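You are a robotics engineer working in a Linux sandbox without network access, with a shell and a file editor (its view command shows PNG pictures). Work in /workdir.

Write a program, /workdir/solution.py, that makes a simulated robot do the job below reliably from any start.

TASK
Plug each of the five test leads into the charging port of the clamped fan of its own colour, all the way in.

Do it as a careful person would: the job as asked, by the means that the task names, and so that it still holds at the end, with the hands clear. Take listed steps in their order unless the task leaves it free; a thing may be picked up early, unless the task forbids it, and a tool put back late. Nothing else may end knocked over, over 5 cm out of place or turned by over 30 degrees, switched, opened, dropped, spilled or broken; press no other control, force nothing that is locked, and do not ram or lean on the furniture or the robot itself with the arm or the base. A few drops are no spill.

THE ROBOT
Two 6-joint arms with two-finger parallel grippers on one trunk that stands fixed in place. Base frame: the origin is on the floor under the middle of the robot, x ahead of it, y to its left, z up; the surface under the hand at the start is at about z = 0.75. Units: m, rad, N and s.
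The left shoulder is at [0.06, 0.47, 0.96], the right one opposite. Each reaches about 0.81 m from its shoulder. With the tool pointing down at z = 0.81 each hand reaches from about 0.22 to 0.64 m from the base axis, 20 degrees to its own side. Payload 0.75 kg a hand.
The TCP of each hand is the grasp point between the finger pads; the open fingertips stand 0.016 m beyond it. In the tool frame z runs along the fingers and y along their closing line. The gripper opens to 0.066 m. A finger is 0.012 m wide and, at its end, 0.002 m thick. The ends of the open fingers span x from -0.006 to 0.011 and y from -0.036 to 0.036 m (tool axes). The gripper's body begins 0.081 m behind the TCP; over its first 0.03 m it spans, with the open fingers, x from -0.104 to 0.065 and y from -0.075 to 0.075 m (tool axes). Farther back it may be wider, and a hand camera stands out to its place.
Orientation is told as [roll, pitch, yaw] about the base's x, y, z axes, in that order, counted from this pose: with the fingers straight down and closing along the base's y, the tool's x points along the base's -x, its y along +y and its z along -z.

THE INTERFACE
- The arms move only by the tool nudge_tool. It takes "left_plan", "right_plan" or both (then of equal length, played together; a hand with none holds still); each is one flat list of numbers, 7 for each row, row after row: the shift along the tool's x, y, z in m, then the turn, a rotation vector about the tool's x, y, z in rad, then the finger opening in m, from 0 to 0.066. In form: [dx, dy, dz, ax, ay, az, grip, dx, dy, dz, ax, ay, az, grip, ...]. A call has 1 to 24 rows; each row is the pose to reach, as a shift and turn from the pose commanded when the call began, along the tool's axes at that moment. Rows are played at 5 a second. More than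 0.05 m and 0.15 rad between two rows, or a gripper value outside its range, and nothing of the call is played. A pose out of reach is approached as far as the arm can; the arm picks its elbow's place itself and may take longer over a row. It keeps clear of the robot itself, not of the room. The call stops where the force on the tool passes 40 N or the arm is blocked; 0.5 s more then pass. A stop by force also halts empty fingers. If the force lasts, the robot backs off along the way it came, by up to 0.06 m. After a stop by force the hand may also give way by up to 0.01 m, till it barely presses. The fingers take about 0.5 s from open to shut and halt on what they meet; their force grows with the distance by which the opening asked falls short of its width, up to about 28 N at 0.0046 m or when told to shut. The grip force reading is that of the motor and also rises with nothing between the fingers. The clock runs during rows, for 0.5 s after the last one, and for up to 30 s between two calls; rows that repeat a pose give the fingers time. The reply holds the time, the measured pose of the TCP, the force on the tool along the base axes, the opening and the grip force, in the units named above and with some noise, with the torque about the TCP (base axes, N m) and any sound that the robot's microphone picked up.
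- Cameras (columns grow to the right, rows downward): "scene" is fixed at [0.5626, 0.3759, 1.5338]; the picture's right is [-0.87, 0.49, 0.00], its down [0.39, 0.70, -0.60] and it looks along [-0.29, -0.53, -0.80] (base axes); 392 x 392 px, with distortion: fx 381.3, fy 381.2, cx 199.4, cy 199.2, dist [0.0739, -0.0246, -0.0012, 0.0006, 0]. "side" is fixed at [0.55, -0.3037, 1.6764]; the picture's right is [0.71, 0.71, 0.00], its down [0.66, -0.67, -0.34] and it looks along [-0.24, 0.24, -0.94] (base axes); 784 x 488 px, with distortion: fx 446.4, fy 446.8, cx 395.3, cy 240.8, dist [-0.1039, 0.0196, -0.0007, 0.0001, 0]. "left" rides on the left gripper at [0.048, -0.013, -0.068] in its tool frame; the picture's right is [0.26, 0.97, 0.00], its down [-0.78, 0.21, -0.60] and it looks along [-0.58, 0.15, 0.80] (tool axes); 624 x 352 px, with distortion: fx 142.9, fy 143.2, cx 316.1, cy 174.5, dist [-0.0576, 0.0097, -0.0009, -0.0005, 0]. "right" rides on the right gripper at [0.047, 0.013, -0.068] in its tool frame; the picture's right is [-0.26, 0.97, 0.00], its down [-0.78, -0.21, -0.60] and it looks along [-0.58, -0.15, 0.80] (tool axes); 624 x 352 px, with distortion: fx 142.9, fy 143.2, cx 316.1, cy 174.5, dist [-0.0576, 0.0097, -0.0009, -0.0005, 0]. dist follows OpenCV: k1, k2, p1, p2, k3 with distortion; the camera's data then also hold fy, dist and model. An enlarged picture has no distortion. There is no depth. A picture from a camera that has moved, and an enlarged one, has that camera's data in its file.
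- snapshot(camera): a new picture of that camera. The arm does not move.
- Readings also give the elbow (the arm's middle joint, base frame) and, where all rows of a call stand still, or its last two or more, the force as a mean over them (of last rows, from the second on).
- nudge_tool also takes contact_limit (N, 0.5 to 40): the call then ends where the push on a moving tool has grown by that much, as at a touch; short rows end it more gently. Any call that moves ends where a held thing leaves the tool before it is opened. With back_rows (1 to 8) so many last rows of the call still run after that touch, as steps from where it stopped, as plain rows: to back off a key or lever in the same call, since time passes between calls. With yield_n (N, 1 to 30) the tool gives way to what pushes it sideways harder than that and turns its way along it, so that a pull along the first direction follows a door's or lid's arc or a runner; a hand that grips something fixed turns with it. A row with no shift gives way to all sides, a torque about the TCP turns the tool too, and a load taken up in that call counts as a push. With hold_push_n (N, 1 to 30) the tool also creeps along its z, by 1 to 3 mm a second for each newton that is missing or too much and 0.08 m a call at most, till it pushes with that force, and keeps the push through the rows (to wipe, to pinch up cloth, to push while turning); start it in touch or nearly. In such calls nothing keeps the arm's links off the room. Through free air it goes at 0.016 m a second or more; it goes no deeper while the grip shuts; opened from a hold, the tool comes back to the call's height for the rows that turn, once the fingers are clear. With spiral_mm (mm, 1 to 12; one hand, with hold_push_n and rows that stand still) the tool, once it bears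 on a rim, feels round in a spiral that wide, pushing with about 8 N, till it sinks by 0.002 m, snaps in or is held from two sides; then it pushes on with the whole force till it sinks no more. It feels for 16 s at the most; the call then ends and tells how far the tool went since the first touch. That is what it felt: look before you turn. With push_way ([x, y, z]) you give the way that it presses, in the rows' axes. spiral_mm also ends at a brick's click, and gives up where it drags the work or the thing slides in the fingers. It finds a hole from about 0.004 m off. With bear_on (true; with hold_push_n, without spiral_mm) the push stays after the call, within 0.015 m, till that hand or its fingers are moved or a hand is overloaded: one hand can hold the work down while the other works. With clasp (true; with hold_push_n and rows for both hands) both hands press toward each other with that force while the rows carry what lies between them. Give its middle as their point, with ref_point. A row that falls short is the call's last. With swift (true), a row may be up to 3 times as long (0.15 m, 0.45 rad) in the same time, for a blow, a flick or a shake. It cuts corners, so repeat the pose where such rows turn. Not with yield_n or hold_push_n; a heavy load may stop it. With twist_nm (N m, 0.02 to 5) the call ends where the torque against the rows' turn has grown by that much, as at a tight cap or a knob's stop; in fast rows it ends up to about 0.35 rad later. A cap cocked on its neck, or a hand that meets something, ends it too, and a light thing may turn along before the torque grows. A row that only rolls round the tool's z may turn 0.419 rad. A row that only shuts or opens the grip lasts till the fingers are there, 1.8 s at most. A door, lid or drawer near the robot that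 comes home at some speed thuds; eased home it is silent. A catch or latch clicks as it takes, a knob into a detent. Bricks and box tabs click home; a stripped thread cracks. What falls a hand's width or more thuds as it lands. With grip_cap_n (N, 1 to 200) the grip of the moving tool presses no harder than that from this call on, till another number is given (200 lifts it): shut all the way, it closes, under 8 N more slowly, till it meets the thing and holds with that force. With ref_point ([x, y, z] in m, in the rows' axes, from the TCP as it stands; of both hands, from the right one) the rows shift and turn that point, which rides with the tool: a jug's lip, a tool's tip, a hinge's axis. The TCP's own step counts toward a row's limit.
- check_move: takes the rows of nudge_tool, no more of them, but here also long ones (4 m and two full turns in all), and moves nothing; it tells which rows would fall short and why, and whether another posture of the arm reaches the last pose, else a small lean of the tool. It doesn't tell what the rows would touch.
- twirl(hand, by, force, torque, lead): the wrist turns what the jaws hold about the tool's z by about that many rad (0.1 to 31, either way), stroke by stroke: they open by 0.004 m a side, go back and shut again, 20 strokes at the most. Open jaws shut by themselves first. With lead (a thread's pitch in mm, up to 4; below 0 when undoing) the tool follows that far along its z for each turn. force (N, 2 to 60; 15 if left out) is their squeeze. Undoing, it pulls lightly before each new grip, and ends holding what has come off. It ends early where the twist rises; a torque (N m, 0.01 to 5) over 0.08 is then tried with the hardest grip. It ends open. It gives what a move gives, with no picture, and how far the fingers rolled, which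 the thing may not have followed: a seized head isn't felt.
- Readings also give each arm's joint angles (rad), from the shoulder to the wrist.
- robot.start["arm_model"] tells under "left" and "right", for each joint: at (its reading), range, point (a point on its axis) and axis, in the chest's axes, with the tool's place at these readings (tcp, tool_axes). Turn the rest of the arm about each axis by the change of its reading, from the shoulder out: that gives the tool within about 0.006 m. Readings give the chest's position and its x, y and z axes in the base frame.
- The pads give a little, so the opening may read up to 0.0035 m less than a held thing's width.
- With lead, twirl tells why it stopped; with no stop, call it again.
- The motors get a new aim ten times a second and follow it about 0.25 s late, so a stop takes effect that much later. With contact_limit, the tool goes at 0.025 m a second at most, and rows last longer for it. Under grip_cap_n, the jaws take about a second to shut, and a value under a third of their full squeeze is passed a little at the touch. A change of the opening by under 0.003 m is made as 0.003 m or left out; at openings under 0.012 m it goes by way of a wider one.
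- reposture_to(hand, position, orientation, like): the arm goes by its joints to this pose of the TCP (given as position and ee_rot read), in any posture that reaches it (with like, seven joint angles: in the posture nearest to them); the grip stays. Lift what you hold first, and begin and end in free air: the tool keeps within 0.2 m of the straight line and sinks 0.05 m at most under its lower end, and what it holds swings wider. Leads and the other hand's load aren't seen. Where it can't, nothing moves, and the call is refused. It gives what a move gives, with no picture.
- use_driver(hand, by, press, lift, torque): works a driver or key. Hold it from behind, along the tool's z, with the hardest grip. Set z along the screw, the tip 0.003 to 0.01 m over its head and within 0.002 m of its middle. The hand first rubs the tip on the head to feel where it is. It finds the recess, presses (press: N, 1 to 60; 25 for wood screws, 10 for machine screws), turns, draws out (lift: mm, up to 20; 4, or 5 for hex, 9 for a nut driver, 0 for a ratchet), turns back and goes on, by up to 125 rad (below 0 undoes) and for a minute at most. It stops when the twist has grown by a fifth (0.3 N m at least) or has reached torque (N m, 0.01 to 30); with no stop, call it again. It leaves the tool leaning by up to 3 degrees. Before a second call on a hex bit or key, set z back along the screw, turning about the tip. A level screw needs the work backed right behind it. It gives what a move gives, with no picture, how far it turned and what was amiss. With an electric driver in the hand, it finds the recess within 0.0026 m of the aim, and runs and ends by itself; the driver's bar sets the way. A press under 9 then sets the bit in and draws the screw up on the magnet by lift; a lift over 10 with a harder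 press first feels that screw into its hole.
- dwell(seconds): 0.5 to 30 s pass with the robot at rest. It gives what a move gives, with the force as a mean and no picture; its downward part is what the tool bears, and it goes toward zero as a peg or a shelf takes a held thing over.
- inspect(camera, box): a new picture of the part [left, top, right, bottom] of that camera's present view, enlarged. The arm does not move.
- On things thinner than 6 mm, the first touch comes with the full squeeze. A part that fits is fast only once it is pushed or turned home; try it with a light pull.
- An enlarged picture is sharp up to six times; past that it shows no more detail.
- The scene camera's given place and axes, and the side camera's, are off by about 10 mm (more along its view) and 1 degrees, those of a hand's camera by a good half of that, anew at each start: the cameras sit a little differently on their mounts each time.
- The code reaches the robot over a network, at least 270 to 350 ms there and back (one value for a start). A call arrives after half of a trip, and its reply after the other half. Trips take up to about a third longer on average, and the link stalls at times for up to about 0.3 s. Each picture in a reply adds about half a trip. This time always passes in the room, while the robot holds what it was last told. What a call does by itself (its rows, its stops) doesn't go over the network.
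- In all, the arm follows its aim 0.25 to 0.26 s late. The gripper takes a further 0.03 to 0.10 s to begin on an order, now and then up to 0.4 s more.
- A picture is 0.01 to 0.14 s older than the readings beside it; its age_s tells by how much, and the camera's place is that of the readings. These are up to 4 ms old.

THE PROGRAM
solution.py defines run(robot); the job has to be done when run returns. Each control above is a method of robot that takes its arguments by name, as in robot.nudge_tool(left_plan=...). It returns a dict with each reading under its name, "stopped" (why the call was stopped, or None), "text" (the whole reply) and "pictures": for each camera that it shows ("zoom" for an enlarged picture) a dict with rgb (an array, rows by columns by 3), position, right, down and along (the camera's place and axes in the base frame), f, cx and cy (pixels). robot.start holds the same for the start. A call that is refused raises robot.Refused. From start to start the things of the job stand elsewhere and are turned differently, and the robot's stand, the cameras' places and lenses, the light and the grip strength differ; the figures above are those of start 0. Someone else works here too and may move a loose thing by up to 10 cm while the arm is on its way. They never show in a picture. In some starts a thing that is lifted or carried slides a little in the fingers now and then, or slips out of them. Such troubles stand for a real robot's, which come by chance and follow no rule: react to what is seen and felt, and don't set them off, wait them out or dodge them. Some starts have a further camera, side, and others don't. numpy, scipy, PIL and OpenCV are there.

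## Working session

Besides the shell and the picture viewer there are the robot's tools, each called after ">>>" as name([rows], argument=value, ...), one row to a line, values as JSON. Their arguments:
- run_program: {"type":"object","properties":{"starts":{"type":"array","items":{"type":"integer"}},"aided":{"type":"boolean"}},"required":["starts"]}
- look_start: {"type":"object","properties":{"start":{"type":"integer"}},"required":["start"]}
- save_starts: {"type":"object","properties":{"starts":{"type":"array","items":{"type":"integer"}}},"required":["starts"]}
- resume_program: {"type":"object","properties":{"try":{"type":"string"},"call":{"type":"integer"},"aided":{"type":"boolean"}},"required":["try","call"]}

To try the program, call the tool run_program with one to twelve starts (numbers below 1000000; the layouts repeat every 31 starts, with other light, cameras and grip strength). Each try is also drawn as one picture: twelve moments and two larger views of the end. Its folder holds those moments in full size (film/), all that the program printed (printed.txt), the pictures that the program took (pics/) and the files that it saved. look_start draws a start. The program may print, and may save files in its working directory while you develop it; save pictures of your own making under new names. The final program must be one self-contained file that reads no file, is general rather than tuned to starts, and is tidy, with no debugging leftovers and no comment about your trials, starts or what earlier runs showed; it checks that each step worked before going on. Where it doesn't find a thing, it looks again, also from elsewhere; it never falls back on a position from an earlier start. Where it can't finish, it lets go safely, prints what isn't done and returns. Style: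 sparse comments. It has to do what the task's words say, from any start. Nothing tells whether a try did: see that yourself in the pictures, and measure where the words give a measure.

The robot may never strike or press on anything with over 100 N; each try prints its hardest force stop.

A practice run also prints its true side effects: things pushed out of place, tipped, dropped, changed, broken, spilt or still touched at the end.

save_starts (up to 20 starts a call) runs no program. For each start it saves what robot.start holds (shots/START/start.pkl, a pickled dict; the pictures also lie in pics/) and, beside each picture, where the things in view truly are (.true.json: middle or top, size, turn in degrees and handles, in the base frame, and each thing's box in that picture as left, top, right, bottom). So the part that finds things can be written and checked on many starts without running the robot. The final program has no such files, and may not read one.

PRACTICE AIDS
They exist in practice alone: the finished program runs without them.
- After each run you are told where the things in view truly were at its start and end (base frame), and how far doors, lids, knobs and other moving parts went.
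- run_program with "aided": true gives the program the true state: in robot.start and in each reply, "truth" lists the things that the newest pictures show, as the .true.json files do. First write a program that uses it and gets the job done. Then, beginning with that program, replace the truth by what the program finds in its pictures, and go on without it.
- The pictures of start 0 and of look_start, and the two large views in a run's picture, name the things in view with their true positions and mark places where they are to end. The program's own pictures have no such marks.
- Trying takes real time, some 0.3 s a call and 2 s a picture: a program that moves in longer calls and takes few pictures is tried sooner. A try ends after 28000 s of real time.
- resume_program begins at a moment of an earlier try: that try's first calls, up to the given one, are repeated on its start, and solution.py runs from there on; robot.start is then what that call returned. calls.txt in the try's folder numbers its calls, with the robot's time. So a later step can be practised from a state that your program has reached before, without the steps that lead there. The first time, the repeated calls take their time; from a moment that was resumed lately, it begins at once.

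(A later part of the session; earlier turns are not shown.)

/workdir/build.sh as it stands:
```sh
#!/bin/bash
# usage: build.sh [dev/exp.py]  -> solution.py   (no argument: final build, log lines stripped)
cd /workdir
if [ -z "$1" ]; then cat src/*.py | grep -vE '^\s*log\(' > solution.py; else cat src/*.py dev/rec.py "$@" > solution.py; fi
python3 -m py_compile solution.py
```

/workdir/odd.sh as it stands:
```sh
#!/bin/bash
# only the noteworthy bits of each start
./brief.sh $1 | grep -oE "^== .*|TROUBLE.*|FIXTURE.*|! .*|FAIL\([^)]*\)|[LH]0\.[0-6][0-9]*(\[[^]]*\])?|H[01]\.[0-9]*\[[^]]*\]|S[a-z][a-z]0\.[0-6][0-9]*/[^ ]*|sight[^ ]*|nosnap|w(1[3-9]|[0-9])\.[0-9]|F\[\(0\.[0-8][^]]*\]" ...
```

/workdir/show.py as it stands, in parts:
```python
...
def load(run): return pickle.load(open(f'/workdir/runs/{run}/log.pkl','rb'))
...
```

View /workdir/v/final_seated.png

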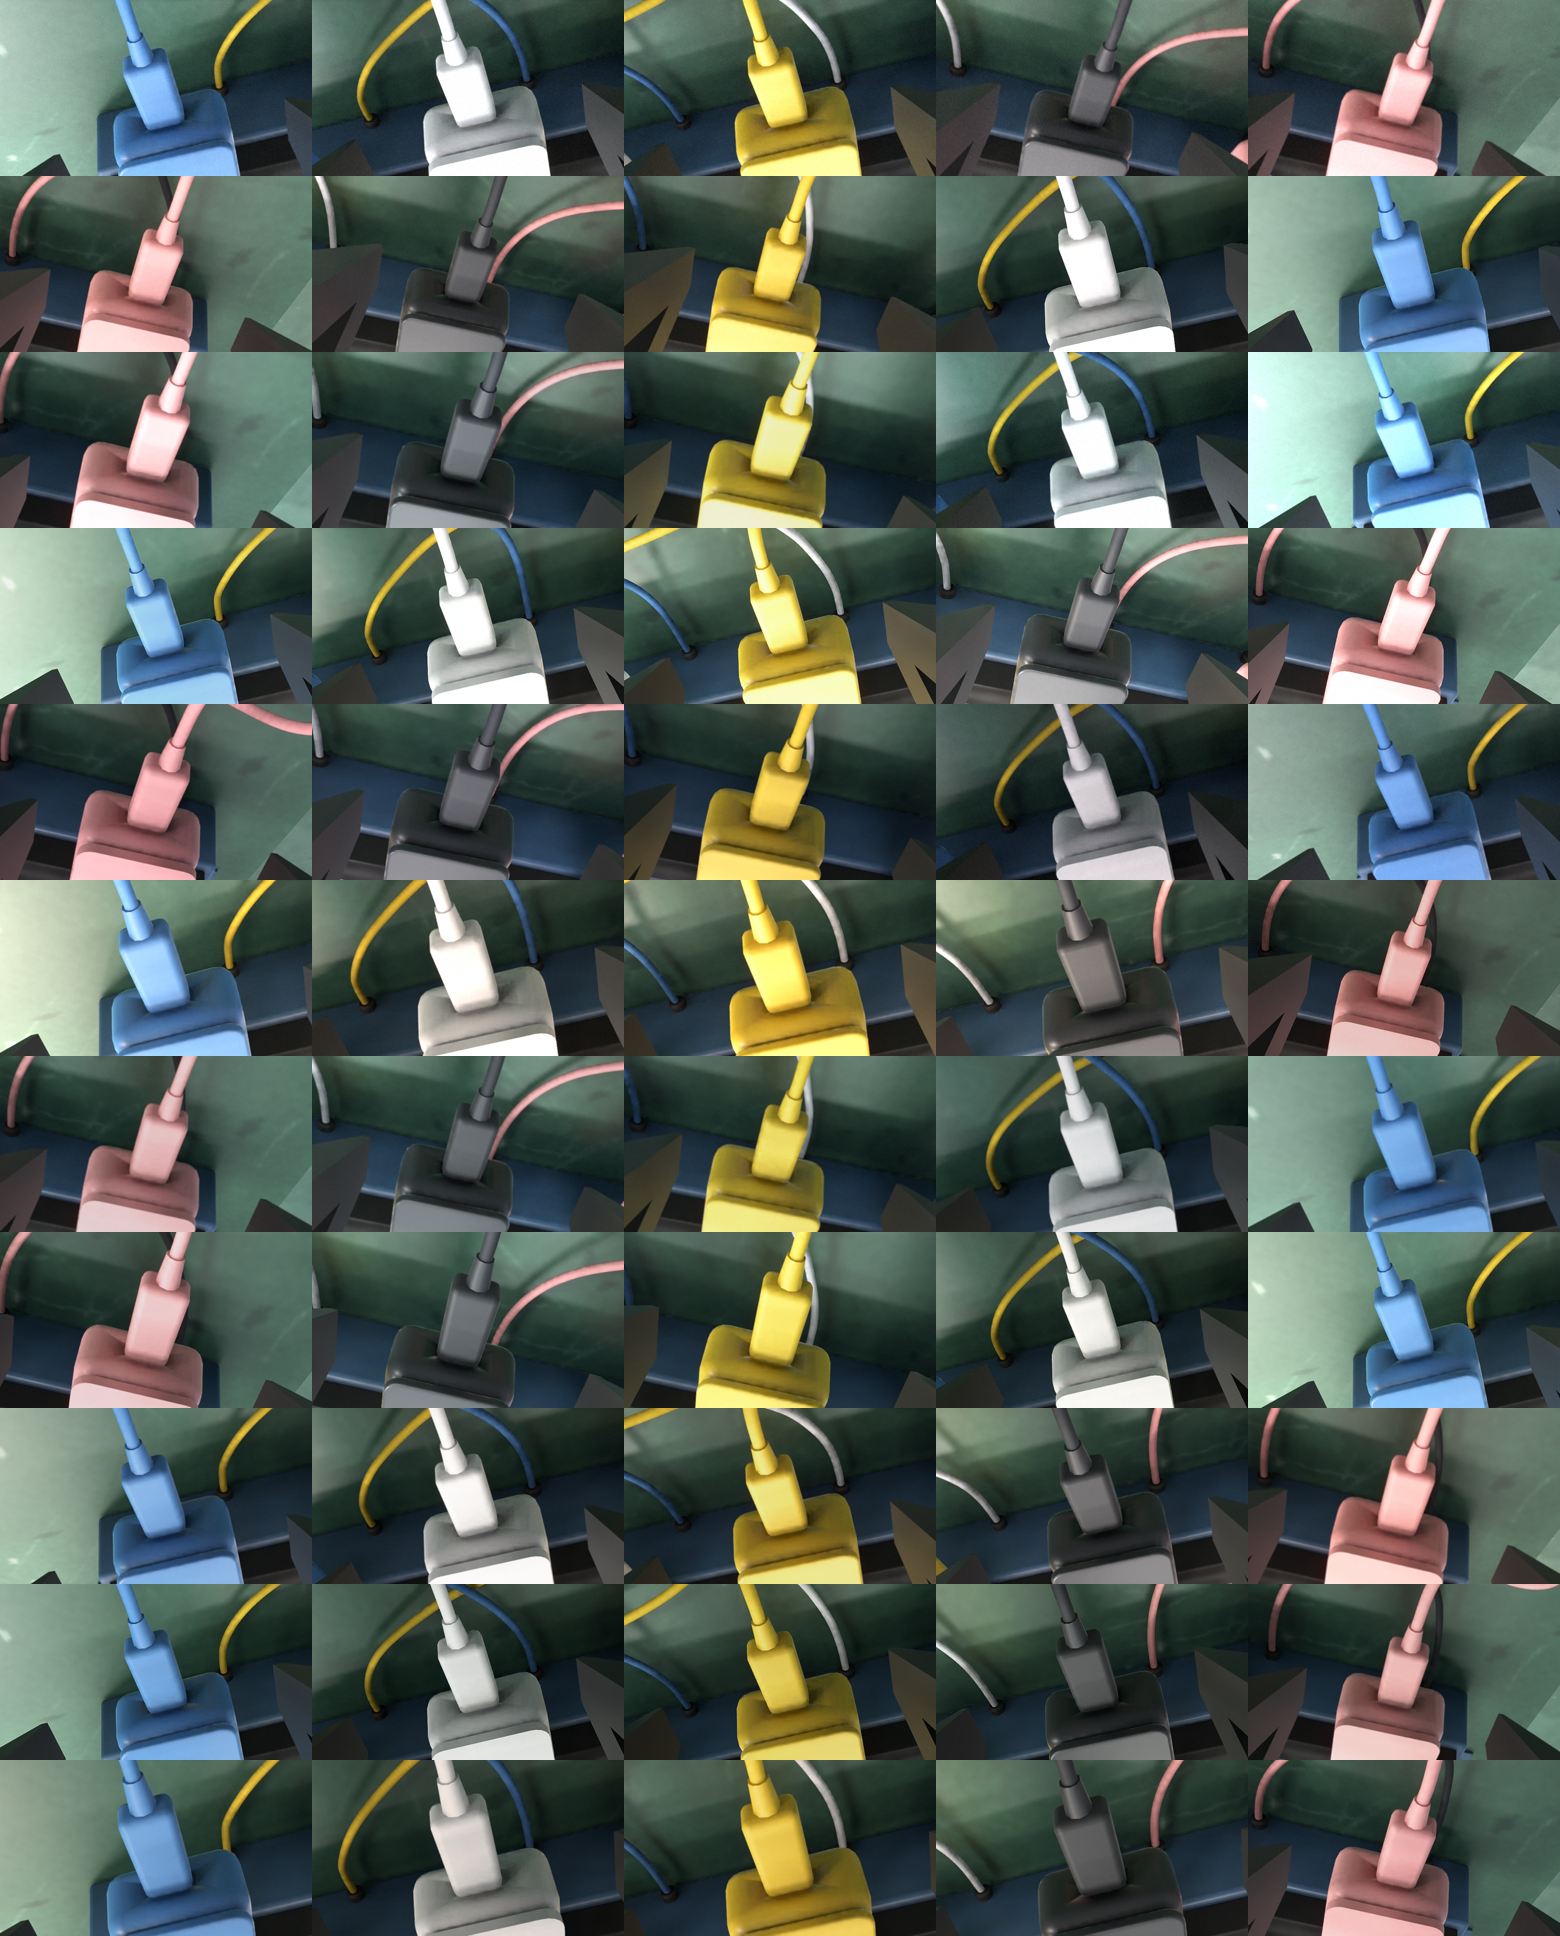

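```bash
cd /workdir
./build.sh dev/main.py; cat dev/main.py; grep -n "truth" solution.py
```

```text
def main(R):
    final_run(R)
1552:        s._r = robot; s.start = robot.start; s.Refused = robot.Refused; s.n = 0; s.truth = robot.start.get('truth'); s.tag = ''
1558:            if r.get('truth'): s.truth = r['truth']
```

>>> run_program(starts=[24,310,311,312,313,314,316,317,318,319,320,321], aided=true)

```text
start 24: the program ran to its end; ended at 503 s after 326 calls; force stops 0; side effects: none; picture: runs/049_start24/film.png
truly, at the start (base frame, m): black test lead middle [0.361, 0.247, 0.753]; black plug middle [0.373, 0.23, 0.754], turned -93.0 degrees; pink test lead middle [0.346, 0.154, 0.753]; pink plug middle [0.322, 0.135, 0.754], turned -83.0 degrees; white test lead middle [0.362, 0.066, 0.753]; white plug middle [0.385, 0.037, 0.754], turned -95.0 degrees; blue test lead middle [0.362, -0.026, 0.753]; blue plug middle [0.384, -0.061, 0.754], turned -95.0 degrees; yellow test lead middle [0.355, -0.109, 0.753]; yellow plug middle [0.363, -0.145, 0.754], turned -89.0 degrees
truly, at the end (base frame, m): black test lead middle [0.369, 0.185, 0.785]; black plug middle [0.391, 0.13, 0.817], turned -90.0 degrees; pink test lead middle [0.387, 0.194, 0.783]; pink plug middle [0.391, 0.21, 0.817], turned -90.0 degrees; white test lead middle [0.369, 0.024, 0.785]; white plug middle [0.391, -0.03, 0.817], turned -90.0 degrees; blue test lead middle [0.369, -0.056, 0.786]; blue plug middle [0.391, -0.11, 0.817], turned -90.0 degrees; yellow test lead middle [0.39, -0.009, 0.773]; yellow plug middle [0.391, 0.05, 0.817], turned -90.0 degrees
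All five leads are plugged in.

start 310: the program ran to its end; ended at 499 s after 326 calls; force stops 0; side effects: none; picture: runs/049_start310/film.png
truly, at the start (base frame, m): black test lead middle [0.352, 0.086, 0.753]; black plug middle [0.348, 0.068, 0.754], turned -86.0 degrees; pink test lead middle [0.351, -0.006, 0.753]; pink plug middle [0.348, -0.033, 0.754], turned -86.0 degrees; white test lead middle [0.351, -0.095, 0.753]; white plug middle [0.348, -0.134, 0.754], turned -94.0 degrees; blue test lead middle [0.355, -0.18, 0.753]; blue plug middle [0.36, -0.218, 0.754], turned -90.0 degrees; yellow test lead middle [0.359, -0.237, 0.753]; yellow plug middle [0.376, -0.251, 0.754], turned -93.0 degrees
truly, at the end (base frame, m): black test lead middle [0.371, 0.034, 0.79]; black plug middle [0.391, -0.02, 0.817], turned -90.0 degrees; pink test lead middle [0.38, 0.05, 0.784]; pink plug middle [0.391, 0.06, 0.817], turned -90.0 degrees; white test lead middle [0.37, -0.127, 0.786]; white plug middle [0.391, -0.18, 0.817], turned -90.0 degrees; blue test lead middle [0.37, -0.206, 0.789]; blue plug middle [0.391, -0.26, 0.817], turned -90.0 degrees; yellow test lead middle [0.391, -0.16, 0.773]; yellow plug middle [0.391, -0.1, 0.817], turned -90.0 degrees
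All five leads are plugged in.

start 311: the program ran to its end; ended at 510 s after 320 calls; force stops 0; side effects: none; picture: runs/049_start311/film.png
truly, at the start (base frame, m): black test lead middle [0.306, 0.114, 0.753]; black plug middle [0.315, 0.078, 0.754], turned -89.0 degrees; pink test lead middle [0.314, 0.054, 0.753]; pink plug middle [0.34, 0.047, 0.754], turned -84.0 degrees; white test lead middle [0.305, -0.041, 0.753]; white plug middle [0.313, -0.068, 0.754], turned -84.0 degrees; blue test lead middle [0.297, -0.122, 0.753]; blue plug middle [0.279, -0.158, 0.754], turned -89.0 degrees; yellow test lead middle [0.313, -0.184, 0.753]; yellow plug middle [0.336, -0.195, 0.754], turned -90.0 degrees
truly, at the end (base frame, m): black test lead middle [0.32, 0.084, 0.788]; black plug middle [0.341, 0.03, 0.817], turned -90.0 degrees; pink test lead middle [0.33, 0.103, 0.779]; pink plug middle [0.341, 0.11, 0.817], turned -90.0 degrees; white test lead middle [0.32, -0.077, 0.787]; white plug middle [0.341, -0.13, 0.817], turned -90.0 degrees; blue test lead middle [0.321, -0.153, 0.79]; blue plug middle [0.341, -0.21, 0.817], turned -90.0 degrees; yellow test lead middle [0.34, -0.11, 0.772]; yellow plug middle [0.341, -0.05, 0.817], turned -90.0 degrees
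All five leads are plugged in.

start 312: the program ran to its end; ended at 489 s after 318 calls; force stops 0; side effects: none; picture: runs/049_start312/film.png
truly, at the start (base frame, m): black test lead middle [0.348, 0.163, 0.753]; black plug middle [0.333, 0.122, 0.754], turned -92.0 degrees; pink test lead middle [0.364, 0.099, 0.753]; pink plug middle [0.391, 0.093, 0.754], turned -91.0 degrees; white test lead middle [0.347, 0.015, 0.753]; white plug middle [0.327, -0.016, 0.754], turned -90.0 degrees; blue test lead middle [0.351, -0.059, 0.753]; blue plug middle [0.346, -0.089, 0.754], turned -95.0 degrees; yellow test lead middle [0.348, -0.14, 0.753]; yellow plug middle [0.334, -0.172, 0.754], turned -96.0 degrees
truly, at the end (base frame, m): black test lead middle [0.37, 0.136, 0.789]; black plug middle [0.391, 0.08, 0.817], turned -90.0 degrees; pink test lead middle [0.379, 0.153, 0.78]; pink plug middle [0.391, 0.16, 0.817], turned -90.0 degrees; white test lead middle [0.371, -0.023, 0.79]; white plug middle [0.391, -0.08, 0.817], turned -90.0 degrees; blue test lead middle [0.371, -0.106, 0.79]; blue plug middle [0.391, -0.16, 0.817], turned -90.0 degrees; yellow test lead middle [0.39, -0.06, 0.776]; yellow plug middle [0.391, 0.0, 0.817], turned -90.0 degrees
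All five leads are plugged in.

start 313: the program ran to its end; ended at 502 s after 322 calls; force stops 0; side effects: none; picture: runs/049_start313/film.png
truly, at the start (base frame, m): black test lead middle [0.413, 0.131, 0.753]; black plug middle [0.436, 0.109, 0.754], turned -90.0 degrees; pink test lead middle [0.41, 0.054, 0.753]; pink plug middle [0.427, 0.033, 0.754], turned -91.0 degrees; white test lead middle [0.397, -0.018, 0.753]; white plug middle [0.37, -0.034, 0.754], turned -88.0 degrees; blue test lead middle [0.4, -0.119, 0.753]; blue plug middle [0.391, -0.157, 0.754], turned -96.0 degrees; yellow test lead middle [0.402, -0.197, 0.753]; yellow plug middle [0.403, -0.225, 0.754], turned -87.0 degrees
truly, at the end (base frame, m): black test lead middle [0.419, 0.085, 0.786]; black plug middle [0.441, 0.03, 0.817], turned -90.0 degrees; pink test lead middle [0.43, 0.103, 0.78]; pink plug middle [0.441, 0.11, 0.817], turned -89.0 degrees; white test lead middle [0.421, -0.072, 0.789]; white plug middle [0.441, -0.13, 0.817], turned -90.0 degrees; blue test lead middle [0.421, -0.156, 0.79]; blue plug middle [0.441, -0.21, 0.817], turned -90.0 degrees; yellow test lead middle [0.44, -0.11, 0.774]; yellow plug middle [0.441, -0.05, 0.817], turned -90.0 degrees
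All five leads are plugged in.

start 314: the program ran to its end; ended at 511 s after 325 calls; force stops 0; side effects: none; picture: runs/049_start314/film.png
truly, at the start (base frame, m): black test lead middle [0.401, 0.178, 0.753]; black plug middle [0.397, 0.153, 0.754], turned -87.0 degrees; pink test lead middle [0.409, 0.112, 0.753]; pink plug middle [0.419, 0.093, 0.754], turned -94.0 degrees; white test lead middle [0.411, 0.025, 0.753]; white plug middle [0.43, 0.0, 0.754], turned -95.0 degrees; blue test lead middle [0.415, -0.078, 0.753]; blue plug middle [0.444, -0.113, 0.754], turned -95.0 degrees; yellow test lead middle [0.412, -0.147, 0.753]; yellow plug middle [0.434, -0.167, 0.754], turned -84.0 degrees
truly, at the end (base frame, m): black test lead middle [0.421, 0.134, 0.789]; black plug middle [0.441, 0.08, 0.817], turned -90.0 degrees; pink test lead middle [0.43, 0.153, 0.781]; pink plug middle [0.441, 0.16, 0.817], turned -90.0 degrees; white test lead middle [0.419, -0.027, 0.784]; white plug middle [0.441, -0.08, 0.817], turned -90.0 degrees; blue test lead middle [0.419, -0.105, 0.785]; blue plug middle [0.441, -0.16, 0.817], turned -91.0 degrees; yellow test lead middle [0.442, -0.058, 0.772]; yellow plug middle [0.441, 0.0, 0.817], turned -90.0 degrees
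All five leads are plugged in.

start 316: the program ran to its end; ended at 518 s after 325 calls; force stops 0; side effects: none; picture: runs/049_start316/film.png
truly, at the start (base frame, m): black test lead middle [0.356, 0.219, 0.753]; black plug middle [0.366, 0.188, 0.754], turned -91.0 degrees; pink test lead middle [0.351, 0.161, 0.753]; pink plug middle [0.342, 0.137, 0.754], turned -97.0 degrees; white test lead middle [0.348, 0.082, 0.753]; white plug middle [0.325, 0.061, 0.754], turned -94.0 degrees; blue test lead middle [0.368, -0.033, 0.753]; blue plug middle [0.4, -0.062, 0.754], turned -85.0 degrees; yellow test lead middle [0.347, -0.107, 0.753]; yellow plug middle [0.331, -0.142, 0.754], turned -83.0 degrees
truly, at the end (base frame, m): black test lead middle [0.37, 0.183, 0.789]; black plug middle [0.391, 0.13, 0.817], turned -90.0 degrees; pink test lead middle [0.38, 0.201, 0.784]; pink plug middle [0.391, 0.21, 0.817], turned -90.0 degrees; white test lead middle [0.372, 0.028, 0.791]; white plug middle [0.391, -0.03, 0.817], turned -90.0 degrees; blue test lead middle [0.369, -0.054, 0.787]; blue plug middle [0.391, -0.11, 0.817], turned -90.0 degrees; yellow test lead middle [0.39, -0.01, 0.776]; yellow plug middle [0.391, 0.05, 0.817], turned -90.0 degrees
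All five leads are plugged in.

start 317: the program ran to its end; ended at 467 s after 297 calls; force stops 0; side effects: none; picture: runs/049_start317/film.png
truly, at the start (base frame, m): black test lead middle [0.297, 0.117, 0.753]; black plug middle [0.276, 0.078, 0.754], turned -93.0 degrees; pink test lead middle [0.31, 0.045, 0.753]; pink plug middle [0.329, 0.021, 0.754], turned -89.0 degrees; white test lead middle [0.313, -0.02, 0.753]; white plug middle [0.333, -0.037, 0.754], turned -89.0 degrees; blue test lead middle [0.302, -0.112, 0.753]; blue plug middle [0.302, -0.139, 0.754], turned -92.0 degrees; yellow test lead middle [0.317, -0.229, 0.753]; yellow plug middle [0.345, -0.27, 0.754], turned -86.0 degrees
truly, at the end (base frame, m): black test lead middle [0.321, 0.087, 0.79]; black plug middle [0.341, 0.03, 0.817], turned -90.0 degrees; pink test lead middle [0.329, 0.102, 0.779]; pink plug middle [0.341, 0.11, 0.817], turned -90.0 degrees; white test lead middle [0.319, -0.076, 0.785]; white plug middle [0.341, -0.13, 0.817], turned -90.0 degrees; blue test lead middle [0.321, -0.157, 0.789]; blue plug middle [0.341, -0.21, 0.817], turned -90.0 degrees; yellow test lead middle [0.341, -0.109, 0.773]; yellow plug middle [0.341, -0.05, 0.817], turned -90.0 degrees
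All five leads are plugged in.

start 318: the program ran to its end; ended at 484 s after 319 calls; force stops 0; side effects: none; picture: runs/049_start318/film.png
truly, at the start (base frame, m): black test lead middle [0.352, 0.166, 0.753]; black plug middle [0.353, 0.131, 0.754], turned -89.0 degrees; pink test lead middle [0.347, 0.106, 0.753]; pink plug middle [0.323, 0.088, 0.754], turned -83.0 degrees; white test lead middle [0.348, 0.011, 0.753]; white plug middle [0.335, -0.017, 0.754], turned -82.0 degrees; blue test lead middle [0.346, -0.066, 0.753]; blue plug middle [0.322, -0.093, 0.754], turned -83.0 degrees; yellow test lead middle [0.354, -0.15, 0.753]; yellow plug middle [0.361, -0.179, 0.754], turned -88.0 degrees
truly, at the end (base frame, m): black test lead middle [0.371, 0.133, 0.788]; black plug middle [0.391, 0.08, 0.817], turned -90.0 degrees; pink test lead middle [0.383, 0.15, 0.783]; pink plug middle [0.391, 0.16, 0.817], turned -90.0 degrees; white test lead middle [0.371, -0.025, 0.788]; white plug middle [0.391, -0.08, 0.817], turned -90.0 degrees; blue test lead middle [0.371, -0.101, 0.791]; blue plug middle [0.391, -0.16, 0.817], turned -90.0 degrees; yellow test lead middle [0.389, -0.06, 0.774]; yellow plug middle [0.391, 0.0, 0.817], turned -90.0 degrees
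All five leads are plugged in.

start 319: the program ran to its end; ended at 511 s after 321 calls; force stops 0; side effects: none; picture: runs/049_start319/film.png
truly, at the start (base frame, m): black test lead middle [0.363, 0.166, 0.753]; black plug middle [0.389, 0.137, 0.754], turned -89.0 degrees; pink test lead middle [0.361, 0.097, 0.753]; pink plug middle [0.38, 0.069, 0.754], turned -94.0 degrees; white test lead middle [0.353, 0.021, 0.753]; white plug middle [0.355, -0.005, 0.754], turned -93.0 degrees; blue test lead middle [0.368, -0.045, 0.753]; blue plug middle [0.391, -0.062, 0.754], turned -91.0 degrees; yellow test lead middle [0.367, -0.122, 0.753]; yellow plug middle [0.391, -0.142, 0.754], turned -96.0 degrees
truly, at the end (base frame, m): black test lead middle [0.369, 0.135, 0.785]; black plug middle [0.391, 0.08, 0.817], turned -90.0 degrees; pink test lead middle [0.38, 0.154, 0.779]; pink plug middle [0.391, 0.16, 0.817], turned -90.0 degrees; white test lead middle [0.37, -0.028, 0.787]; white plug middle [0.391, -0.08, 0.817], turned -90.0 degrees; blue test lead middle [0.369, -0.105, 0.785]; blue plug middle [0.391, -0.16, 0.817], turned -90.0 degrees; yellow test lead middle [0.393, -0.058, 0.771]; yellow plug middle [0.391, 0.0, 0.817], turned -90.0 degrees
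All five leads are plugged in.

start 320: the program ran to its end; ended at 485 s after 318 calls; force stops 0; side effects: none; picture: runs/049_start320/film.png
truly, at the start (base frame, m): black test lead middle [0.356, 0.212, 0.753]; black plug middle [0.365, 0.172, 0.754], turned -95.0 degrees; pink test lead middle [0.346, 0.152, 0.753]; pink plug middle [0.32, 0.129, 0.754], turned -87.0 degrees; white test lead middle [0.366, 0.051, 0.753]; white plug middle [0.396, 0.023, 0.754], turned -86.0 degrees; blue test lead middle [0.364, -0.034, 0.753]; blue plug middle [0.389, -0.069, 0.754], turned -90.0 degrees; yellow test lead middle [0.349, -0.089, 0.753]; yellow plug middle [0.34, -0.117, 0.754], turned -95.0 degrees
truly, at the end (base frame, m): black test lead middle [0.37, 0.183, 0.787]; black plug middle [0.391, 0.13, 0.817], turned -90.0 degrees; pink test lead middle [0.383, 0.2, 0.783]; pink plug middle [0.391, 0.21, 0.817], turned -90.0 degrees; white test lead middle [0.369, 0.025, 0.785]; white plug middle [0.391, -0.03, 0.817], turned -90.0 degrees; blue test lead middle [0.37, -0.056, 0.786]; blue plug middle [0.391, -0.11, 0.817], turned -90.0 degrees; yellow test lead middle [0.389, -0.01, 0.774]; yellow plug middle [0.391, 0.05, 0.817], turned -90.0 degrees
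All five leads are plugged in.

start 321: the program ran to its end; ended at 491 s after 319 calls; force stops 0; side effects: none; picture: runs/049_start321/film.png
truly, at the start (base frame, m): black test lead middle [0.35, 0.174, 0.753]; black plug middle [0.344, 0.145, 0.754], turned -88.0 degrees; pink test lead middle [0.347, 0.094, 0.753]; pink plug middle [0.327, 0.064, 0.754], turned -86.0 degrees; white test lead middle [0.352, 0.017, 0.753]; white plug middle [0.352, -0.015, 0.754], turned -95.0 degrees; blue test lead middle [0.357, -0.07, 0.753]; blue plug middle [0.37, -0.103, 0.754], turned -95.0 degrees; yellow test lead middle [0.354, -0.132, 0.753]; yellow plug middle [0.355, -0.147, 0.754], turned -85.0 degrees
truly, at the end (base frame, m): black test lead middle [0.371, 0.134, 0.789]; black plug middle [0.391, 0.08, 0.817], turned -90.0 degrees; pink test lead middle [0.382, 0.15, 0.784]; pink plug middle [0.391, 0.16, 0.817], turned -90.0 degrees; white test lead middle [0.37, -0.028, 0.788]; white plug middle [0.391, -0.08, 0.817], turned -90.0 degrees; blue test lead middle [0.37, -0.107, 0.789]; blue plug middle [0.391, -0.16, 0.817], turned -90.0 degrees; yellow test lead middle [0.391, -0.059, 0.775]; yellow plug middle [0.391, 0.0, 0.817], turned -90.0 degrees
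All five leads are plugged in.
```

```bash
cd /workdir && ./odd.sh 049
```

```text
049_start24 sightFalse[-0.1.1] 
049_start310 
049_start311 ! carry right hand out of reach, approached as far as the arm can: row 6 (row 6: the arm would meet the robot' ! carry right hand out of reach, approached as far as the arm can: row 1 (row 1: the arm would meet the robot' 
049_start312 
049_start313 
049_start314 H0.69 sightFalse[-0.2-0.7] H0.55 
049_start316 
049_start317 sightFalse[0.2-0.1] 
049_start318 
049_start319 sightFalse[0.-0.2] sightFalse[-0.70.5] 
049_start320 Sbl0.68/0.5 
049_start321 sightFalse[-0.10.2] 
```

>>> run_program(starts=[322,324,325,326,327,328,329,5021,70012,123456,777777,999983], aided=true)

```text
start 322: the program ran to its end; ended at 498 s after 323 calls; force stops 0; side effects: none; picture: runs/050_start322/film.png
truly, at the start (base frame, m): black test lead middle [0.456, 0.13, 0.753]; black plug middle [0.465, 0.106, 0.754], turned -89.0 degrees; pink test lead middle [0.452, 0.051, 0.753]; pink plug middle [0.45, 0.031, 0.754], turned -84.0 degrees; white test lead middle [0.448, -0.047, 0.753]; white plug middle [0.43, -0.085, 0.754], turned -88.0 degrees; blue test lead middle [0.461, -0.121, 0.753]; blue plug middle [0.482, -0.145, 0.754], turned -85.0 degrees; yellow test lead middle [0.447, -0.203, 0.753]; yellow plug middle [0.429, -0.235, 0.754], turned -82.0 degrees
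truly, at the end (base frame, m): black test lead middle [0.47, 0.083, 0.789]; black plug middle [0.491, 0.03, 0.817], turned -90.0 degrees; pink test lead middle [0.48, 0.101, 0.784]; pink plug middle [0.491, 0.11, 0.817], turned -90.0 degrees; white test lead middle [0.472, -0.073, 0.792]; white plug middle [0.491, -0.13, 0.817], turned -90.0 degrees; blue test lead middle [0.47, -0.155, 0.788]; blue plug middle [0.491, -0.21, 0.817], turned -90.0 degrees; yellow test lead middle [0.49, -0.11, 0.777]; yellow plug middle [0.491, -0.05, 0.817], turned -90.0 degrees
All five leads are plugged in.

start 324: the program ran to its end; ended at 481 s after 311 calls; force stops 0; side effects: none; picture: runs/050_start324/film.png
truly, at the start (base frame, m): black test lead middle [0.301, 0.111, 0.753]; black plug middle [0.294, 0.07, 0.754], turned -91.0 degrees; pink test lead middle [0.299, 0.046, 0.753]; pink plug middle [0.286, 0.019, 0.754], turned -86.0 degrees; white test lead middle [0.307, -0.052, 0.753]; white plug middle [0.32, -0.091, 0.754], turned -92.0 degrees; blue test lead middle [0.305, -0.109, 0.753]; blue plug middle [0.311, -0.131, 0.754], turned -90.0 degrees; yellow test lead middle [0.3, -0.22, 0.753]; yellow plug middle [0.286, -0.268, 0.754], turned -88.0 degrees
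truly, at the end (base frame, m): black test lead middle [0.321, 0.084, 0.789]; black plug middle [0.341, 0.03, 0.817], turned -90.0 degrees; pink test lead middle [0.33, 0.099, 0.784]; pink plug middle [0.341, 0.11, 0.817], turned -90.0 degrees; white test lead middle [0.321, -0.077, 0.789]; white plug middle [0.341, -0.13, 0.817], turned -90.0 degrees; blue test lead middle [0.321, -0.158, 0.79]; blue plug middle [0.341, -0.21, 0.817], turned -90.0 degrees; yellow test lead middle [0.34, -0.11, 0.777]; yellow plug middle [0.341, -0.05, 0.817], turned -90.0 degrees
All five leads are plugged in.

start 325: the program ran to its end; ended at 504 s after 323 calls; force stops 0; side effects: none; picture: runs/050_start325/film.png
truly, at the start (base frame, m): black test lead middle [0.398, 0.125, 0.753]; black plug middle [0.385, 0.093, 0.754], turned -92.0 degrees; pink test lead middle [0.402, 0.064, 0.753]; pink plug middle [0.393, 0.045, 0.754], turned -96.0 degrees; white test lead middle [0.405, -0.026, 0.753]; white plug middle [0.411, -0.05, 0.754], turned -92.0 degrees; blue test lead middle [0.401, -0.095, 0.753]; blue plug middle [0.388, -0.114, 0.754], turned -95.0 degrees; yellow test lead middle [0.397, -0.194, 0.753]; yellow plug middle [0.381, -0.226, 0.754], turned -92.0 degrees
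truly, at the end (base frame, m): black test lead middle [0.421, 0.085, 0.791]; black plug middle [0.441, 0.03, 0.817], turned -90.0 degrees; pink test lead middle [0.429, 0.1, 0.784]; pink plug middle [0.441, 0.11, 0.817], turned -90.0 degrees; white test lead middle [0.421, -0.078, 0.79]; white plug middle [0.441, -0.13, 0.817], turned -90.0 degrees; blue test lead middle [0.422, -0.155, 0.792]; blue plug middle [0.441, -0.21, 0.817], turned -90.0 degrees; yellow test lead middle [0.44, -0.11, 0.777]; yellow plug middle [0.441, -0.05, 0.817], turned -90.0 degrees
All five leads are plugged in.

start 326: the program ran to its end; ended at 500 s after 326 calls; force stops 0; side effects: none; picture: runs/050_start326/film.png
truly, at the start (base frame, m): black test lead middle [0.362, 0.091, 0.753]; black plug middle [0.379, 0.079, 0.754], turned -83.0 degrees; pink test lead middle [0.351, -0.001, 0.753]; pink plug middle [0.348, -0.025, 0.754], turned -86.0 degrees; white test lead middle [0.347, -0.093, 0.753]; white plug middle [0.329, -0.131, 0.754], turned -91.0 degrees; blue test lead middle [0.347, -0.15, 0.753]; blue plug middle [0.323, -0.16, 0.754], turned -86.0 degrees; yellow test lead middle [0.35, -0.248, 0.753]; yellow plug middle [0.343, -0.277, 0.754], turned -87.0 degrees
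truly, at the end (base frame, m): black test lead middle [0.37, 0.034, 0.789]; black plug middle [0.391, -0.02, 0.817], turned -90.0 degrees; pink test lead middle [0.38, 0.051, 0.784]; pink plug middle [0.391, 0.06, 0.817], turned -90.0 degrees; white test lead middle [0.371, -0.124, 0.789]; white plug middle [0.391, -0.18, 0.817], turned -90.0 degrees; blue test lead middle [0.373, -0.205, 0.792]; blue plug middle [0.391, -0.26, 0.817], turned -90.0 degrees; yellow test lead middle [0.389, -0.161, 0.775]; yellow plug middle [0.391, -0.1, 0.817], turned -90.0 degrees
All five leads are plugged in.

start 327: the program ran to its end; ended at 483 s after 316 calls; force stops 0; side effects: none; picture: runs/050_start327/film.png
truly, at the start (base frame, m): black test lead middle [0.351, 0.178, 0.753]; black plug middle [0.345, 0.152, 0.754], turned -89.0 degrees; pink test lead middle [0.36, 0.111, 0.753]; pink plug middle [0.373, 0.094, 0.754], turned -91.0 degrees; white test lead middle [0.355, -0.001, 0.753]; white plug middle [0.36, -0.037, 0.754], turned -82.0 degrees; blue test lead middle [0.348, -0.055, 0.753]; blue plug middle [0.331, -0.074, 0.754], turned -96.0 degrees; yellow test lead middle [0.352, -0.165, 0.753]; yellow plug middle [0.349, -0.203, 0.754], turned -82.0 degrees
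truly, at the end (base frame, m): black test lead middle [0.371, 0.134, 0.791]; black plug middle [0.391, 0.08, 0.817], turned -90.0 degrees; pink test lead middle [0.38, 0.153, 0.781]; pink plug middle [0.391, 0.16, 0.817], turned -90.0 degrees; white test lead middle [0.37, -0.026, 0.789]; white plug middle [0.391, -0.08, 0.817], turned -90.0 degrees; blue test lead middle [0.373, -0.108, 0.791]; blue plug middle [0.391, -0.16, 0.817], turned -90.0 degrees; yellow test lead middle [0.39, -0.06, 0.776]; yellow plug middle [0.391, 0.0, 0.817], turned -90.0 degrees
All five leads are plugged in.

start 328: the program ran to its end; ended at 485 s after 319 calls; force stops 0; side effects: none; picture: runs/050_start328/film.png
truly, at the start (base frame, m): black test lead middle [0.299, 0.186, 0.753]; black plug middle [0.286, 0.17, 0.754], turned -83.0 degrees; pink test lead middle [0.315, 0.109, 0.753]; pink plug middle [0.337, 0.092, 0.754], turned -88.0 degrees; white test lead middle [0.302, 0.007, 0.753]; white plug middle [0.301, -0.025, 0.754], turned -85.0 degrees; blue test lead middle [0.297, -0.056, 0.753]; blue plug middle [0.276, -0.081, 0.754], turned -91.0 degrees; yellow test lead middle [0.31, -0.141, 0.753]; yellow plug middle [0.329, -0.168, 0.754], turned -97.0 degrees
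truly, at the end (base frame, m): black test lead middle [0.321, 0.135, 0.79]; black plug middle [0.341, 0.08, 0.817], turned -90.0 degrees; pink test lead middle [0.33, 0.154, 0.779]; pink plug middle [0.341, 0.16, 0.817], turned -90.0 degrees; white test lead middle [0.32, -0.027, 0.787]; white plug middle [0.341, -0.08, 0.817], turned -90.0 degrees; blue test lead middle [0.321, -0.103, 0.791]; blue plug middle [0.341, -0.16, 0.817], turned -90.0 degrees; yellow test lead middle [0.341, -0.059, 0.772]; yellow plug middle [0.341, 0.0, 0.817], turned -90.0 degrees
All five leads are plugged in.

start 329: the program ran to its end; ended at 473 s after 313 calls; force stops 0; side effects: none; picture: runs/050_start329/film.png
truly, at the start (base frame, m): black test lead middle [0.354, 0.17, 0.753]; black plug middle [0.358, 0.138, 0.754], turned -90.0 degrees; pink test lead middle [0.35, 0.096, 0.753]; pink plug middle [0.344, 0.066, 0.754], turned -93.0 degrees; white test lead middle [0.361, 0.006, 0.753]; white plug middle [0.383, -0.03, 0.754], turned -97.0 degrees; blue test lead middle [0.347, -0.053, 0.753]; blue plug middle [0.324, -0.079, 0.754], turned -95.0 degrees; yellow test lead middle [0.354, -0.144, 0.753]; yellow plug middle [0.358, -0.167, 0.754], turned -86.0 degrees
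truly, at the end (base frame, m): black test lead middle [0.37, 0.133, 0.789]; black plug middle [0.391, 0.08, 0.817], turned -90.0 degrees; pink test lead middle [0.38, 0.15, 0.783]; pink plug middle [0.391, 0.16, 0.816], turned -90.0 degrees; white test lead middle [0.369, -0.026, 0.785]; white plug middle [0.391, -0.08, 0.817], turned -90.0 degrees; blue test lead middle [0.371, -0.102, 0.791]; blue plug middle [0.391, -0.16, 0.817], turned -90.0 degrees; yellow test lead middle [0.389, -0.06, 0.774]; yellow plug middle [0.391, 0.0, 0.817], turned -90.0 degrees
All five leads are plugged in.

start 5021: the program ran to its end; ended at 452 s after 297 calls; force stops 0; side effects: none; picture: runs/050_start5021/film.png
truly, at the start (base frame, m): black test lead middle [0.297, 0.143, 0.753]; black plug middle [0.273, 0.122, 0.754], turned -95.0 degrees; pink test lead middle [0.312, 0.04, 0.753]; pink plug middle [0.334, 0.012, 0.754], turned -91.0 degrees; white test lead middle [0.312, -0.046, 0.753]; white plug middle [0.336, -0.083, 0.754], turned -98.0 degrees; blue test lead middle [0.301, -0.128, 0.753]; blue plug middle [0.297, -0.163, 0.754], turned -85.0 degrees; yellow test lead middle [0.3, -0.219, 0.753]; yellow plug middle [0.287, -0.267, 0.754], turned -90.0 degrees
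truly, at the end (base frame, m): black test lead middle [0.321, 0.088, 0.79]; black plug middle [0.34, 0.03, 0.817], turned -89.0 degrees; pink test lead middle [0.33, 0.103, 0.779]; pink plug middle [0.341, 0.11, 0.817], turned -90.0 degrees; white test lead middle [0.32, -0.076, 0.787]; white plug middle [0.341, -0.13, 0.817], turned -90.0 degrees; blue test lead middle [0.321, -0.155, 0.791]; blue plug middle [0.34, -0.21, 0.817], turned -90.0 degrees; yellow test lead middle [0.339, -0.11, 0.776]; yellow plug middle [0.341, -0.05, 0.817], turned -90.0 degrees
All five leads are plugged in.

start 70012: the program ran to its end; ended at 494 s after 309 calls; force stops 0; side effects: none; picture: runs/050_start70012/film.png
truly, at the start (base frame, m): black test lead middle [0.301, 0.111, 0.753]; black plug middle [0.294, 0.07, 0.754], turned -91.0 degrees; pink test lead middle [0.299, 0.046, 0.753]; pink plug middle [0.286, 0.019, 0.754], turned -86.0 degrees; white test lead middle [0.307, -0.052, 0.753]; white plug middle [0.32, -0.091, 0.754], turned -92.0 degrees; blue test lead middle [0.305, -0.109, 0.753]; blue plug middle [0.311, -0.131, 0.754], turned -90.0 degrees; yellow test lead middle [0.3, -0.22, 0.753]; yellow plug middle [0.286, -0.268, 0.754], turned -88.0 degrees
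truly, at the end (base frame, m): black test lead middle [0.321, 0.084, 0.789]; black plug middle [0.341, 0.03, 0.817], turned -90.0 degrees; pink test lead middle [0.33, 0.099, 0.784]; pink plug middle [0.341, 0.11, 0.817], turned -90.0 degrees; white test lead middle [0.321, -0.077, 0.789]; white plug middle [0.341, -0.13, 0.817], turned -90.0 degrees; blue test lead middle [0.321, -0.157, 0.79]; blue plug middle [0.34, -0.21, 0.817], turned -91.0 degrees; yellow test lead middle [0.34, -0.11, 0.777]; yellow plug middle [0.341, -0.05, 0.817], turned -90.0 degrees
All five leads are plugged in.

start 123456: the program ran to its end; ended at 497 s after 310 calls; force stops 0; side effects: none; picture: runs/050_start123456/film.png
truly, at the start (base frame, m): black test lead middle [0.301, 0.111, 0.753]; black plug middle [0.294, 0.07, 0.754], turned -91.0 degrees; pink test lead middle [0.298, 0.046, 0.753]; pink plug middle [0.286, 0.019, 0.754], turned -86.0 degrees; white test lead middle [0.307, -0.052, 0.753]; white plug middle [0.32, -0.091, 0.754], turned -92.0 degrees; blue test lead middle [0.305, -0.109, 0.753]; blue plug middle [0.311, -0.131, 0.754], turned -90.0 degrees; yellow test lead middle [0.3, -0.22, 0.753]; yellow plug middle [0.286, -0.268, 0.754], turned -88.0 degrees
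truly, at the end (base frame, m): black test lead middle [0.321, 0.084, 0.789]; black plug middle [0.341, 0.03, 0.817], turned -90.0 degrees; pink test lead middle [0.33, 0.099, 0.784]; pink plug middle [0.341, 0.11, 0.817], turned -90.0 degrees; white test lead middle [0.32, -0.077, 0.788]; white plug middle [0.341, -0.13, 0.817], turned -90.0 degrees; blue test lead middle [0.321, -0.158, 0.79]; blue plug middle [0.341, -0.21, 0.817], turned -90.0 degrees; yellow test lead middle [0.34, -0.11, 0.777]; yellow plug middle [0.341, -0.05, 0.817], turned -90.0 degrees
All five leads are plugged in.

start 777777: the program ran to its end; ended at 503 s after 325 calls; force stops 0; side effects: none; picture: runs/050_start777777/film.png
truly, at the start (base frame, m): black test lead middle [0.299, 0.186, 0.753]; black plug middle [0.286, 0.17, 0.754], turned -83.0 degrees; pink test lead middle [0.315, 0.109, 0.753]; pink plug middle [0.337, 0.092, 0.754], turned -88.0 degrees; white test lead middle [0.302, 0.007, 0.753]; white plug middle [0.301, -0.025, 0.754], turned -85.0 degrees; blue test lead middle [0.297, -0.056, 0.753]; blue plug middle [0.276, -0.081, 0.754], turned -91.0 degrees; yellow test lead middle [0.31, -0.141, 0.753]; yellow plug middle [0.329, -0.168, 0.754], turned -97.0 degrees
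truly, at the end (base frame, m): black test lead middle [0.321, 0.135, 0.79]; black plug middle [0.341, 0.08, 0.817], turned -90.0 degrees; pink test lead middle [0.331, 0.154, 0.779]; pink plug middle [0.341, 0.16, 0.817], turned -90.0 degrees; white test lead middle [0.32, -0.027, 0.787]; white plug middle [0.341, -0.08, 0.817], turned -90.0 degrees; blue test lead middle [0.321, -0.103, 0.79]; blue plug middle [0.341, -0.16, 0.817], turned -90.0 degrees; yellow test lead middle [0.341, -0.059, 0.771]; yellow plug middle [0.341, 0.0, 0.817], turned -90.0 degrees
All five leads are plugged in.

start 999983: the program ran to its end; ended at 499 s after 319 calls; force stops 0; side effects: none; picture: runs/050_start999983/film.png
truly, at the start (base frame, m): black test lead middle [0.362, 0.091, 0.753]; black plug middle [0.379, 0.079, 0.754], turned -83.0 degrees; pink test lead middle [0.351, -0.001, 0.753]; pink plug middle [0.348, -0.025, 0.754], turned -86.0 degrees; white test lead middle [0.347, -0.093, 0.753]; white plug middle [0.329, -0.131, 0.754], turned -91.0 degrees; blue test lead middle [0.347, -0.15, 0.753]; blue plug middle [0.323, -0.16, 0.754], turned -86.0 degrees; yellow test lead middle [0.35, -0.248, 0.753]; yellow plug middle [0.343, -0.277, 0.754], turned -87.0 degrees
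truly, at the end (base frame, m): black test lead middle [0.37, 0.034, 0.788]; black plug middle [0.391, -0.02, 0.817], turned -90.0 degrees; pink test lead middle [0.38, 0.051, 0.784]; pink plug middle [0.391, 0.06, 0.817], turned -90.0 degrees; white test lead middle [0.371, -0.124, 0.789]; white plug middle [0.391, -0.18, 0.817], turned -90.0 degrees; blue test lead middle [0.373, -0.204, 0.791]; blue plug middle [0.391, -0.26, 0.817], turned -90.0 degrees; yellow test lead middle [0.389, -0.161, 0.775]; yellow plug middle [0.391, -0.1, 0.817], turned -90.0 degrees
All five leads are plugged in.
```

```bash
cd /workdir && ./odd.sh 050; ./brief.sh 050_start5021 2>/dev/null | head -1; grep -E "seated|heard|push" runs/050_start5021/full.txt | cut -c1-130; echo; grep -E "seated|heard|push" runs/050_start70012/full.txt | cut -c1-130; cat dev/rec.py
```

```text
050_start123456 H0.69 
050_start322 H0.66 
050_start324 sightFalse[0.6-0.1] 
050_start325 
050_start326 
050_start327 H0.64 
050_start328 
050_start329 Sbl0.68/0.3 Sbl0.69/0.5 
050_start5021 
050_start70012 
050_start777777 
050_start999983 
== 050_start5021_start*
[95]    ! steer heard: snap
[95]  15.0 [ 6.6 -0.6  0.2] [-43. -11. -20. -20. -12.  -4.] heard: snap
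[96] push True [ 6.6 -0.6  0.1] heard: snap sighted
[101] seated blue 0.92 0.97 [ 0.  -0.6 -0.2  0.8 16.2 -5.6]
[133]    ! steer heard: snap
[133]  17.5 [ 7.8 -0.8  0.1] [-71. -14. -12. -27. -12.  -6.] heard: snap
[134] push True [ 7.4 -0.9  0.1] heard: snap sighted
[139] seated white 0.9 0.98 [ 0.4 -0.7 -0.2 -5.6  6.9 -3.7]
[196]    ! steer heard: snap
[196]  22.5 [9.2 0.5 0.6] [-110.  -18.  -19.  -58.  -23.    2.] heard: snap
[197] push True [8.9 0.6 0.9] heard: snap sighted
[202] seated black 0.9 0.13 [  0.7   0.3  -0.7 -24.4  50.9  20. ]
[234]    ! steer heard: snap
[234]  17.5 [7.6 0.4 0. ] [-80.  -7. -18. -41.  -6.   2.] heard: snap
[235] push True [7.5 0.5 0.2] heard: snap sighted
[240] seated pink 0.86 1.0 [  0.5   0.5  -0.6 -12.3  38.6   4.7]
[274]    ! steer heard: snap
[274]  17.5 [ 8.  -0.3 -0.2] [-91. -18. -12. -34. -11.   0.] heard: snap
[275] push True [ 7.6 -0.4 -0.2] heard: snap sighted
[280] seated yellow 0.87 0.95 [ 0.9 -0.3  0.  -5.6 -4.8 -1.2]
[283] seated blue 0.87 0.63 [-0.1 -0.4 -0.3 -2.7 11.4 -4. ]
[286] seated white 0.92 0.98 [ 0.5 -0.9 -0.  -7.1 -1.9 -2.8]
[289] seated yellow 0.93 0.67 [ 0.9 -0.2 -0.1 -4.1 -0.8 -1.8]
[292] seated black 0.77 0.15 [ 0.9 -0.  -0.3 -3.5 11.4 23.3]
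[296] seated pink 0.93 1.0 [  0.4   0.2  -0.3 -11.2  26.9   3.7]

[108]    ! steer heard: snap
[108]  15.0 [ 6.2 -0.3  0.3] [-50.  -8. -11. -23.  -8.   2.] heard: snap
[109] push True [ 6.4 -0.3 -0. ] heard: snap sighted
[114] seated blue 0.9 0.98 [-0.  -0.6  0.  11.8 17.2 -2.9]
[145]    ! steer heard: snap
[145]  15.0 [ 7.3 -0.4  0.1] [-68.  -9. -13. -20.  -6.  -5.] heard: snap
[146] push True [ 7.  -0.1  0.1] heard: snap sighted
[151] seated white 0.87 0.99 [ 0.2 -0.3 -0.5  9.1 37.7 -5.1]
[207]    ! steer heard: snap
[207]  20.0 [ 8.5  0.6 -0.7] [-97. -12. -18. -48.  -8.  -4.] heard: snap
[208] push True [ 8.2  0.4 -0.5] heard: snap sighted
[213] seated black 0.9 0.16 [ 1.   0.3 -0.3  1.6 12.5  6. ]
[245]    ! steer heard: snap
[245]  17.5 [ 7.7  0.4 -0.2] [-72.  -8. -16. -41.  -7.   1.] heard: snap
[246] push True [ 7.5  0.3 -0. ] heard: snap sighted
[251] seated pink 0.96 1.0 [ 0.5  0.5  0.1 -1.6  3.6  0.9]
[286]    ! steer heard: snap
[286]  17.5 [ 8.  -0.4 -0.1] [-90. -18. -17. -40. -17.   4.] heard: snap
[287] push True [ 7.7 -0.2 -0.5] heard: snap sighted
[292] seated yellow 0.8 1.0 [ 0.6  0.2 -0.1 11.6 28.5 -0.5]
[295] seated blue 0.85 0.96 [ -0.5  -0.3  -0.3  -1.9  17.9 -18.2]
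[298] seated white 0.88 0.99 [ 0.2 -0.2 -0.1  4.1 16.2 -3. ]
[301] seated yellow 0.89 1.0 [ 0.4 -0.1 -0.6  6.4 44.  -2.3]
[304] seated black 0.77 0.19 [ 0.7  0.1  0.1  3.5 -0.1 -0.2]
[308] seated pink 0.93 1.0 [ 0.4  0.5 -0.1 -4.6 13.1  2.6]


import pickle, time, sys, base64, zlib
np.set_printoptions(precision=4, suppress=True, linewidth=170)
LOG = []
class Rec:
    def __init__(s, robot):
        s._r = robot; s.start = robot.start; s.Refused = robot.Refused; s.n = 0; s.truth = robot.start.get('truth'); s.tag = ''
        LOG.append(dict(name='start', kw={}, r=robot.start, tag=''))
    def __getattr__(s, name):
        f = getattr(s._r, name)
        def call(**kw):
            r = f(**kw); s.n += 1
            if r.get('truth'): s.truth = r['truth']
            fr = sys._getframe(1); names = []
            while fr and len(names) < 7: names.append(fr.f_code.co_name); fr = fr.f_back
            tag = next((n for n in names if n not in ('look', '_hook', 'look_at', 'play', 'go', 'call')), '')
            LOG.append(dict(name=name, kw=kw, r=r, tag=s.tag or tag))
            if name == 'nudge_tool' and [l for l in extra(r) if not l.startswith('stops so far')]: log('   !', tag, *extra(r))
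            return r
        return call
REC = []
def log(*a, level=1):
    t = ' '.join(str(x) for x in a); n = REC[0].n if REC else 0
    open('full.txt', 'a').write(f'[{n}] {t}\n')
def save(): pickle.dump(LOG, open('log.pkl', 'wb'))
def tru(T, name):
    for t in T or []:
        if t['name'] == name: return t
def mm(v): return np.round(np.asarray(v) * 1000, 1)
def extra(r): return [l for l in r['text'].split('\n') if not l.startswith(('left_', 'right_', 'chest', 'clock')) and 'joints allow' not in l]
def dump(name, **objs):
    for o in objs.values():
        if isinstance(o, Arm): o._robot, o.robot = o.robot, None
    import copy
    def plain(o):
        if isinstance(o, (Arm, Chain, View, Survey)): return ('obj', type(o).__name__, {k: plain(v) for k, v in o.__dict__.items() if k not in ('robot', '_robot', 'arm', 'rgb', 'reply')})
        if isinstance(o, (list, tuple)): return type(o)(plain(v) for v in o)
        return o
    pickle.dump({k: plain(v) for k, v in objs.items()}, open(name, 'wb'))
    for o in objs.values():
        if isinstance(o, Arm): o.robot = o._robot
def undump(data):
    def build(o):
        if isinstance(o, tuple) and len(o) == 3 and isinstance(o[0], str) and o[0] == 'obj':
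            n = globals()[o[1]].__new__(globals()[o[1]]); n.__dict__.update({k: build(v) for k, v in o[2].items()}); return n
        if isinstance(o, (list, tuple)): return type(o)(build(v) for v in o)
        return o
    return {k: build(v) for k, v in pickle.loads(data).items()}
_look = Arm.look
def _hook(arm, *a, **k):
    v = _look(arm, *a, **k); fr = sys._getframe(1); loc = {}
    for _ in range(4):
        for key in ('self', 'plug', 'colour', 'index'):
            if fr and key in fr.f_locals: loc.setdefault(key, fr.f_locals[key])
        fr = fr and fr.f_back
    h = loc.pop('self')
    if getattr(h, 'survey', None): LOG[-1]['ctx'] = dict(dict(camera=h.local(arm.camera(v)), mount=arm.mount, width=v.width, frame=h.survey.frame, held=h.held, side=arm.side, colour=h.colour), **loc)
    return v
final_run = run
def run(robot):
    Arm.look = _hook
    R = Rec(robot); REC.append(R)
    try: main(R)
    finally: save()
```

```bash
cd /workdir && python3 - <<'E'
import pickle
for run,col in (('050_start5021','black'),('050_start5021','blue'),('050_start70012','blue')):
    L=pickle.load(open(f'runs/{run}/log.pkl','rb'))
    last=None
    print(run,col)
    for n,e in enumerate(L):
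        for t in e['r'].get('truth') or []:
            if t['name']==col+' plug':
                key={k:v for k,v in t.items() if k not in('box','boxes','name')}
                if key!=last and t['middle'][2]>0.81 and t['middle'][0]>0.335: print('  ',n,e['tag'],key)
                last=key
E
```

```text
050_start5021 blackTraceback (most recent call last):
  File "<stdin>", line 10, in <module>
KeyError: 'middle'
```

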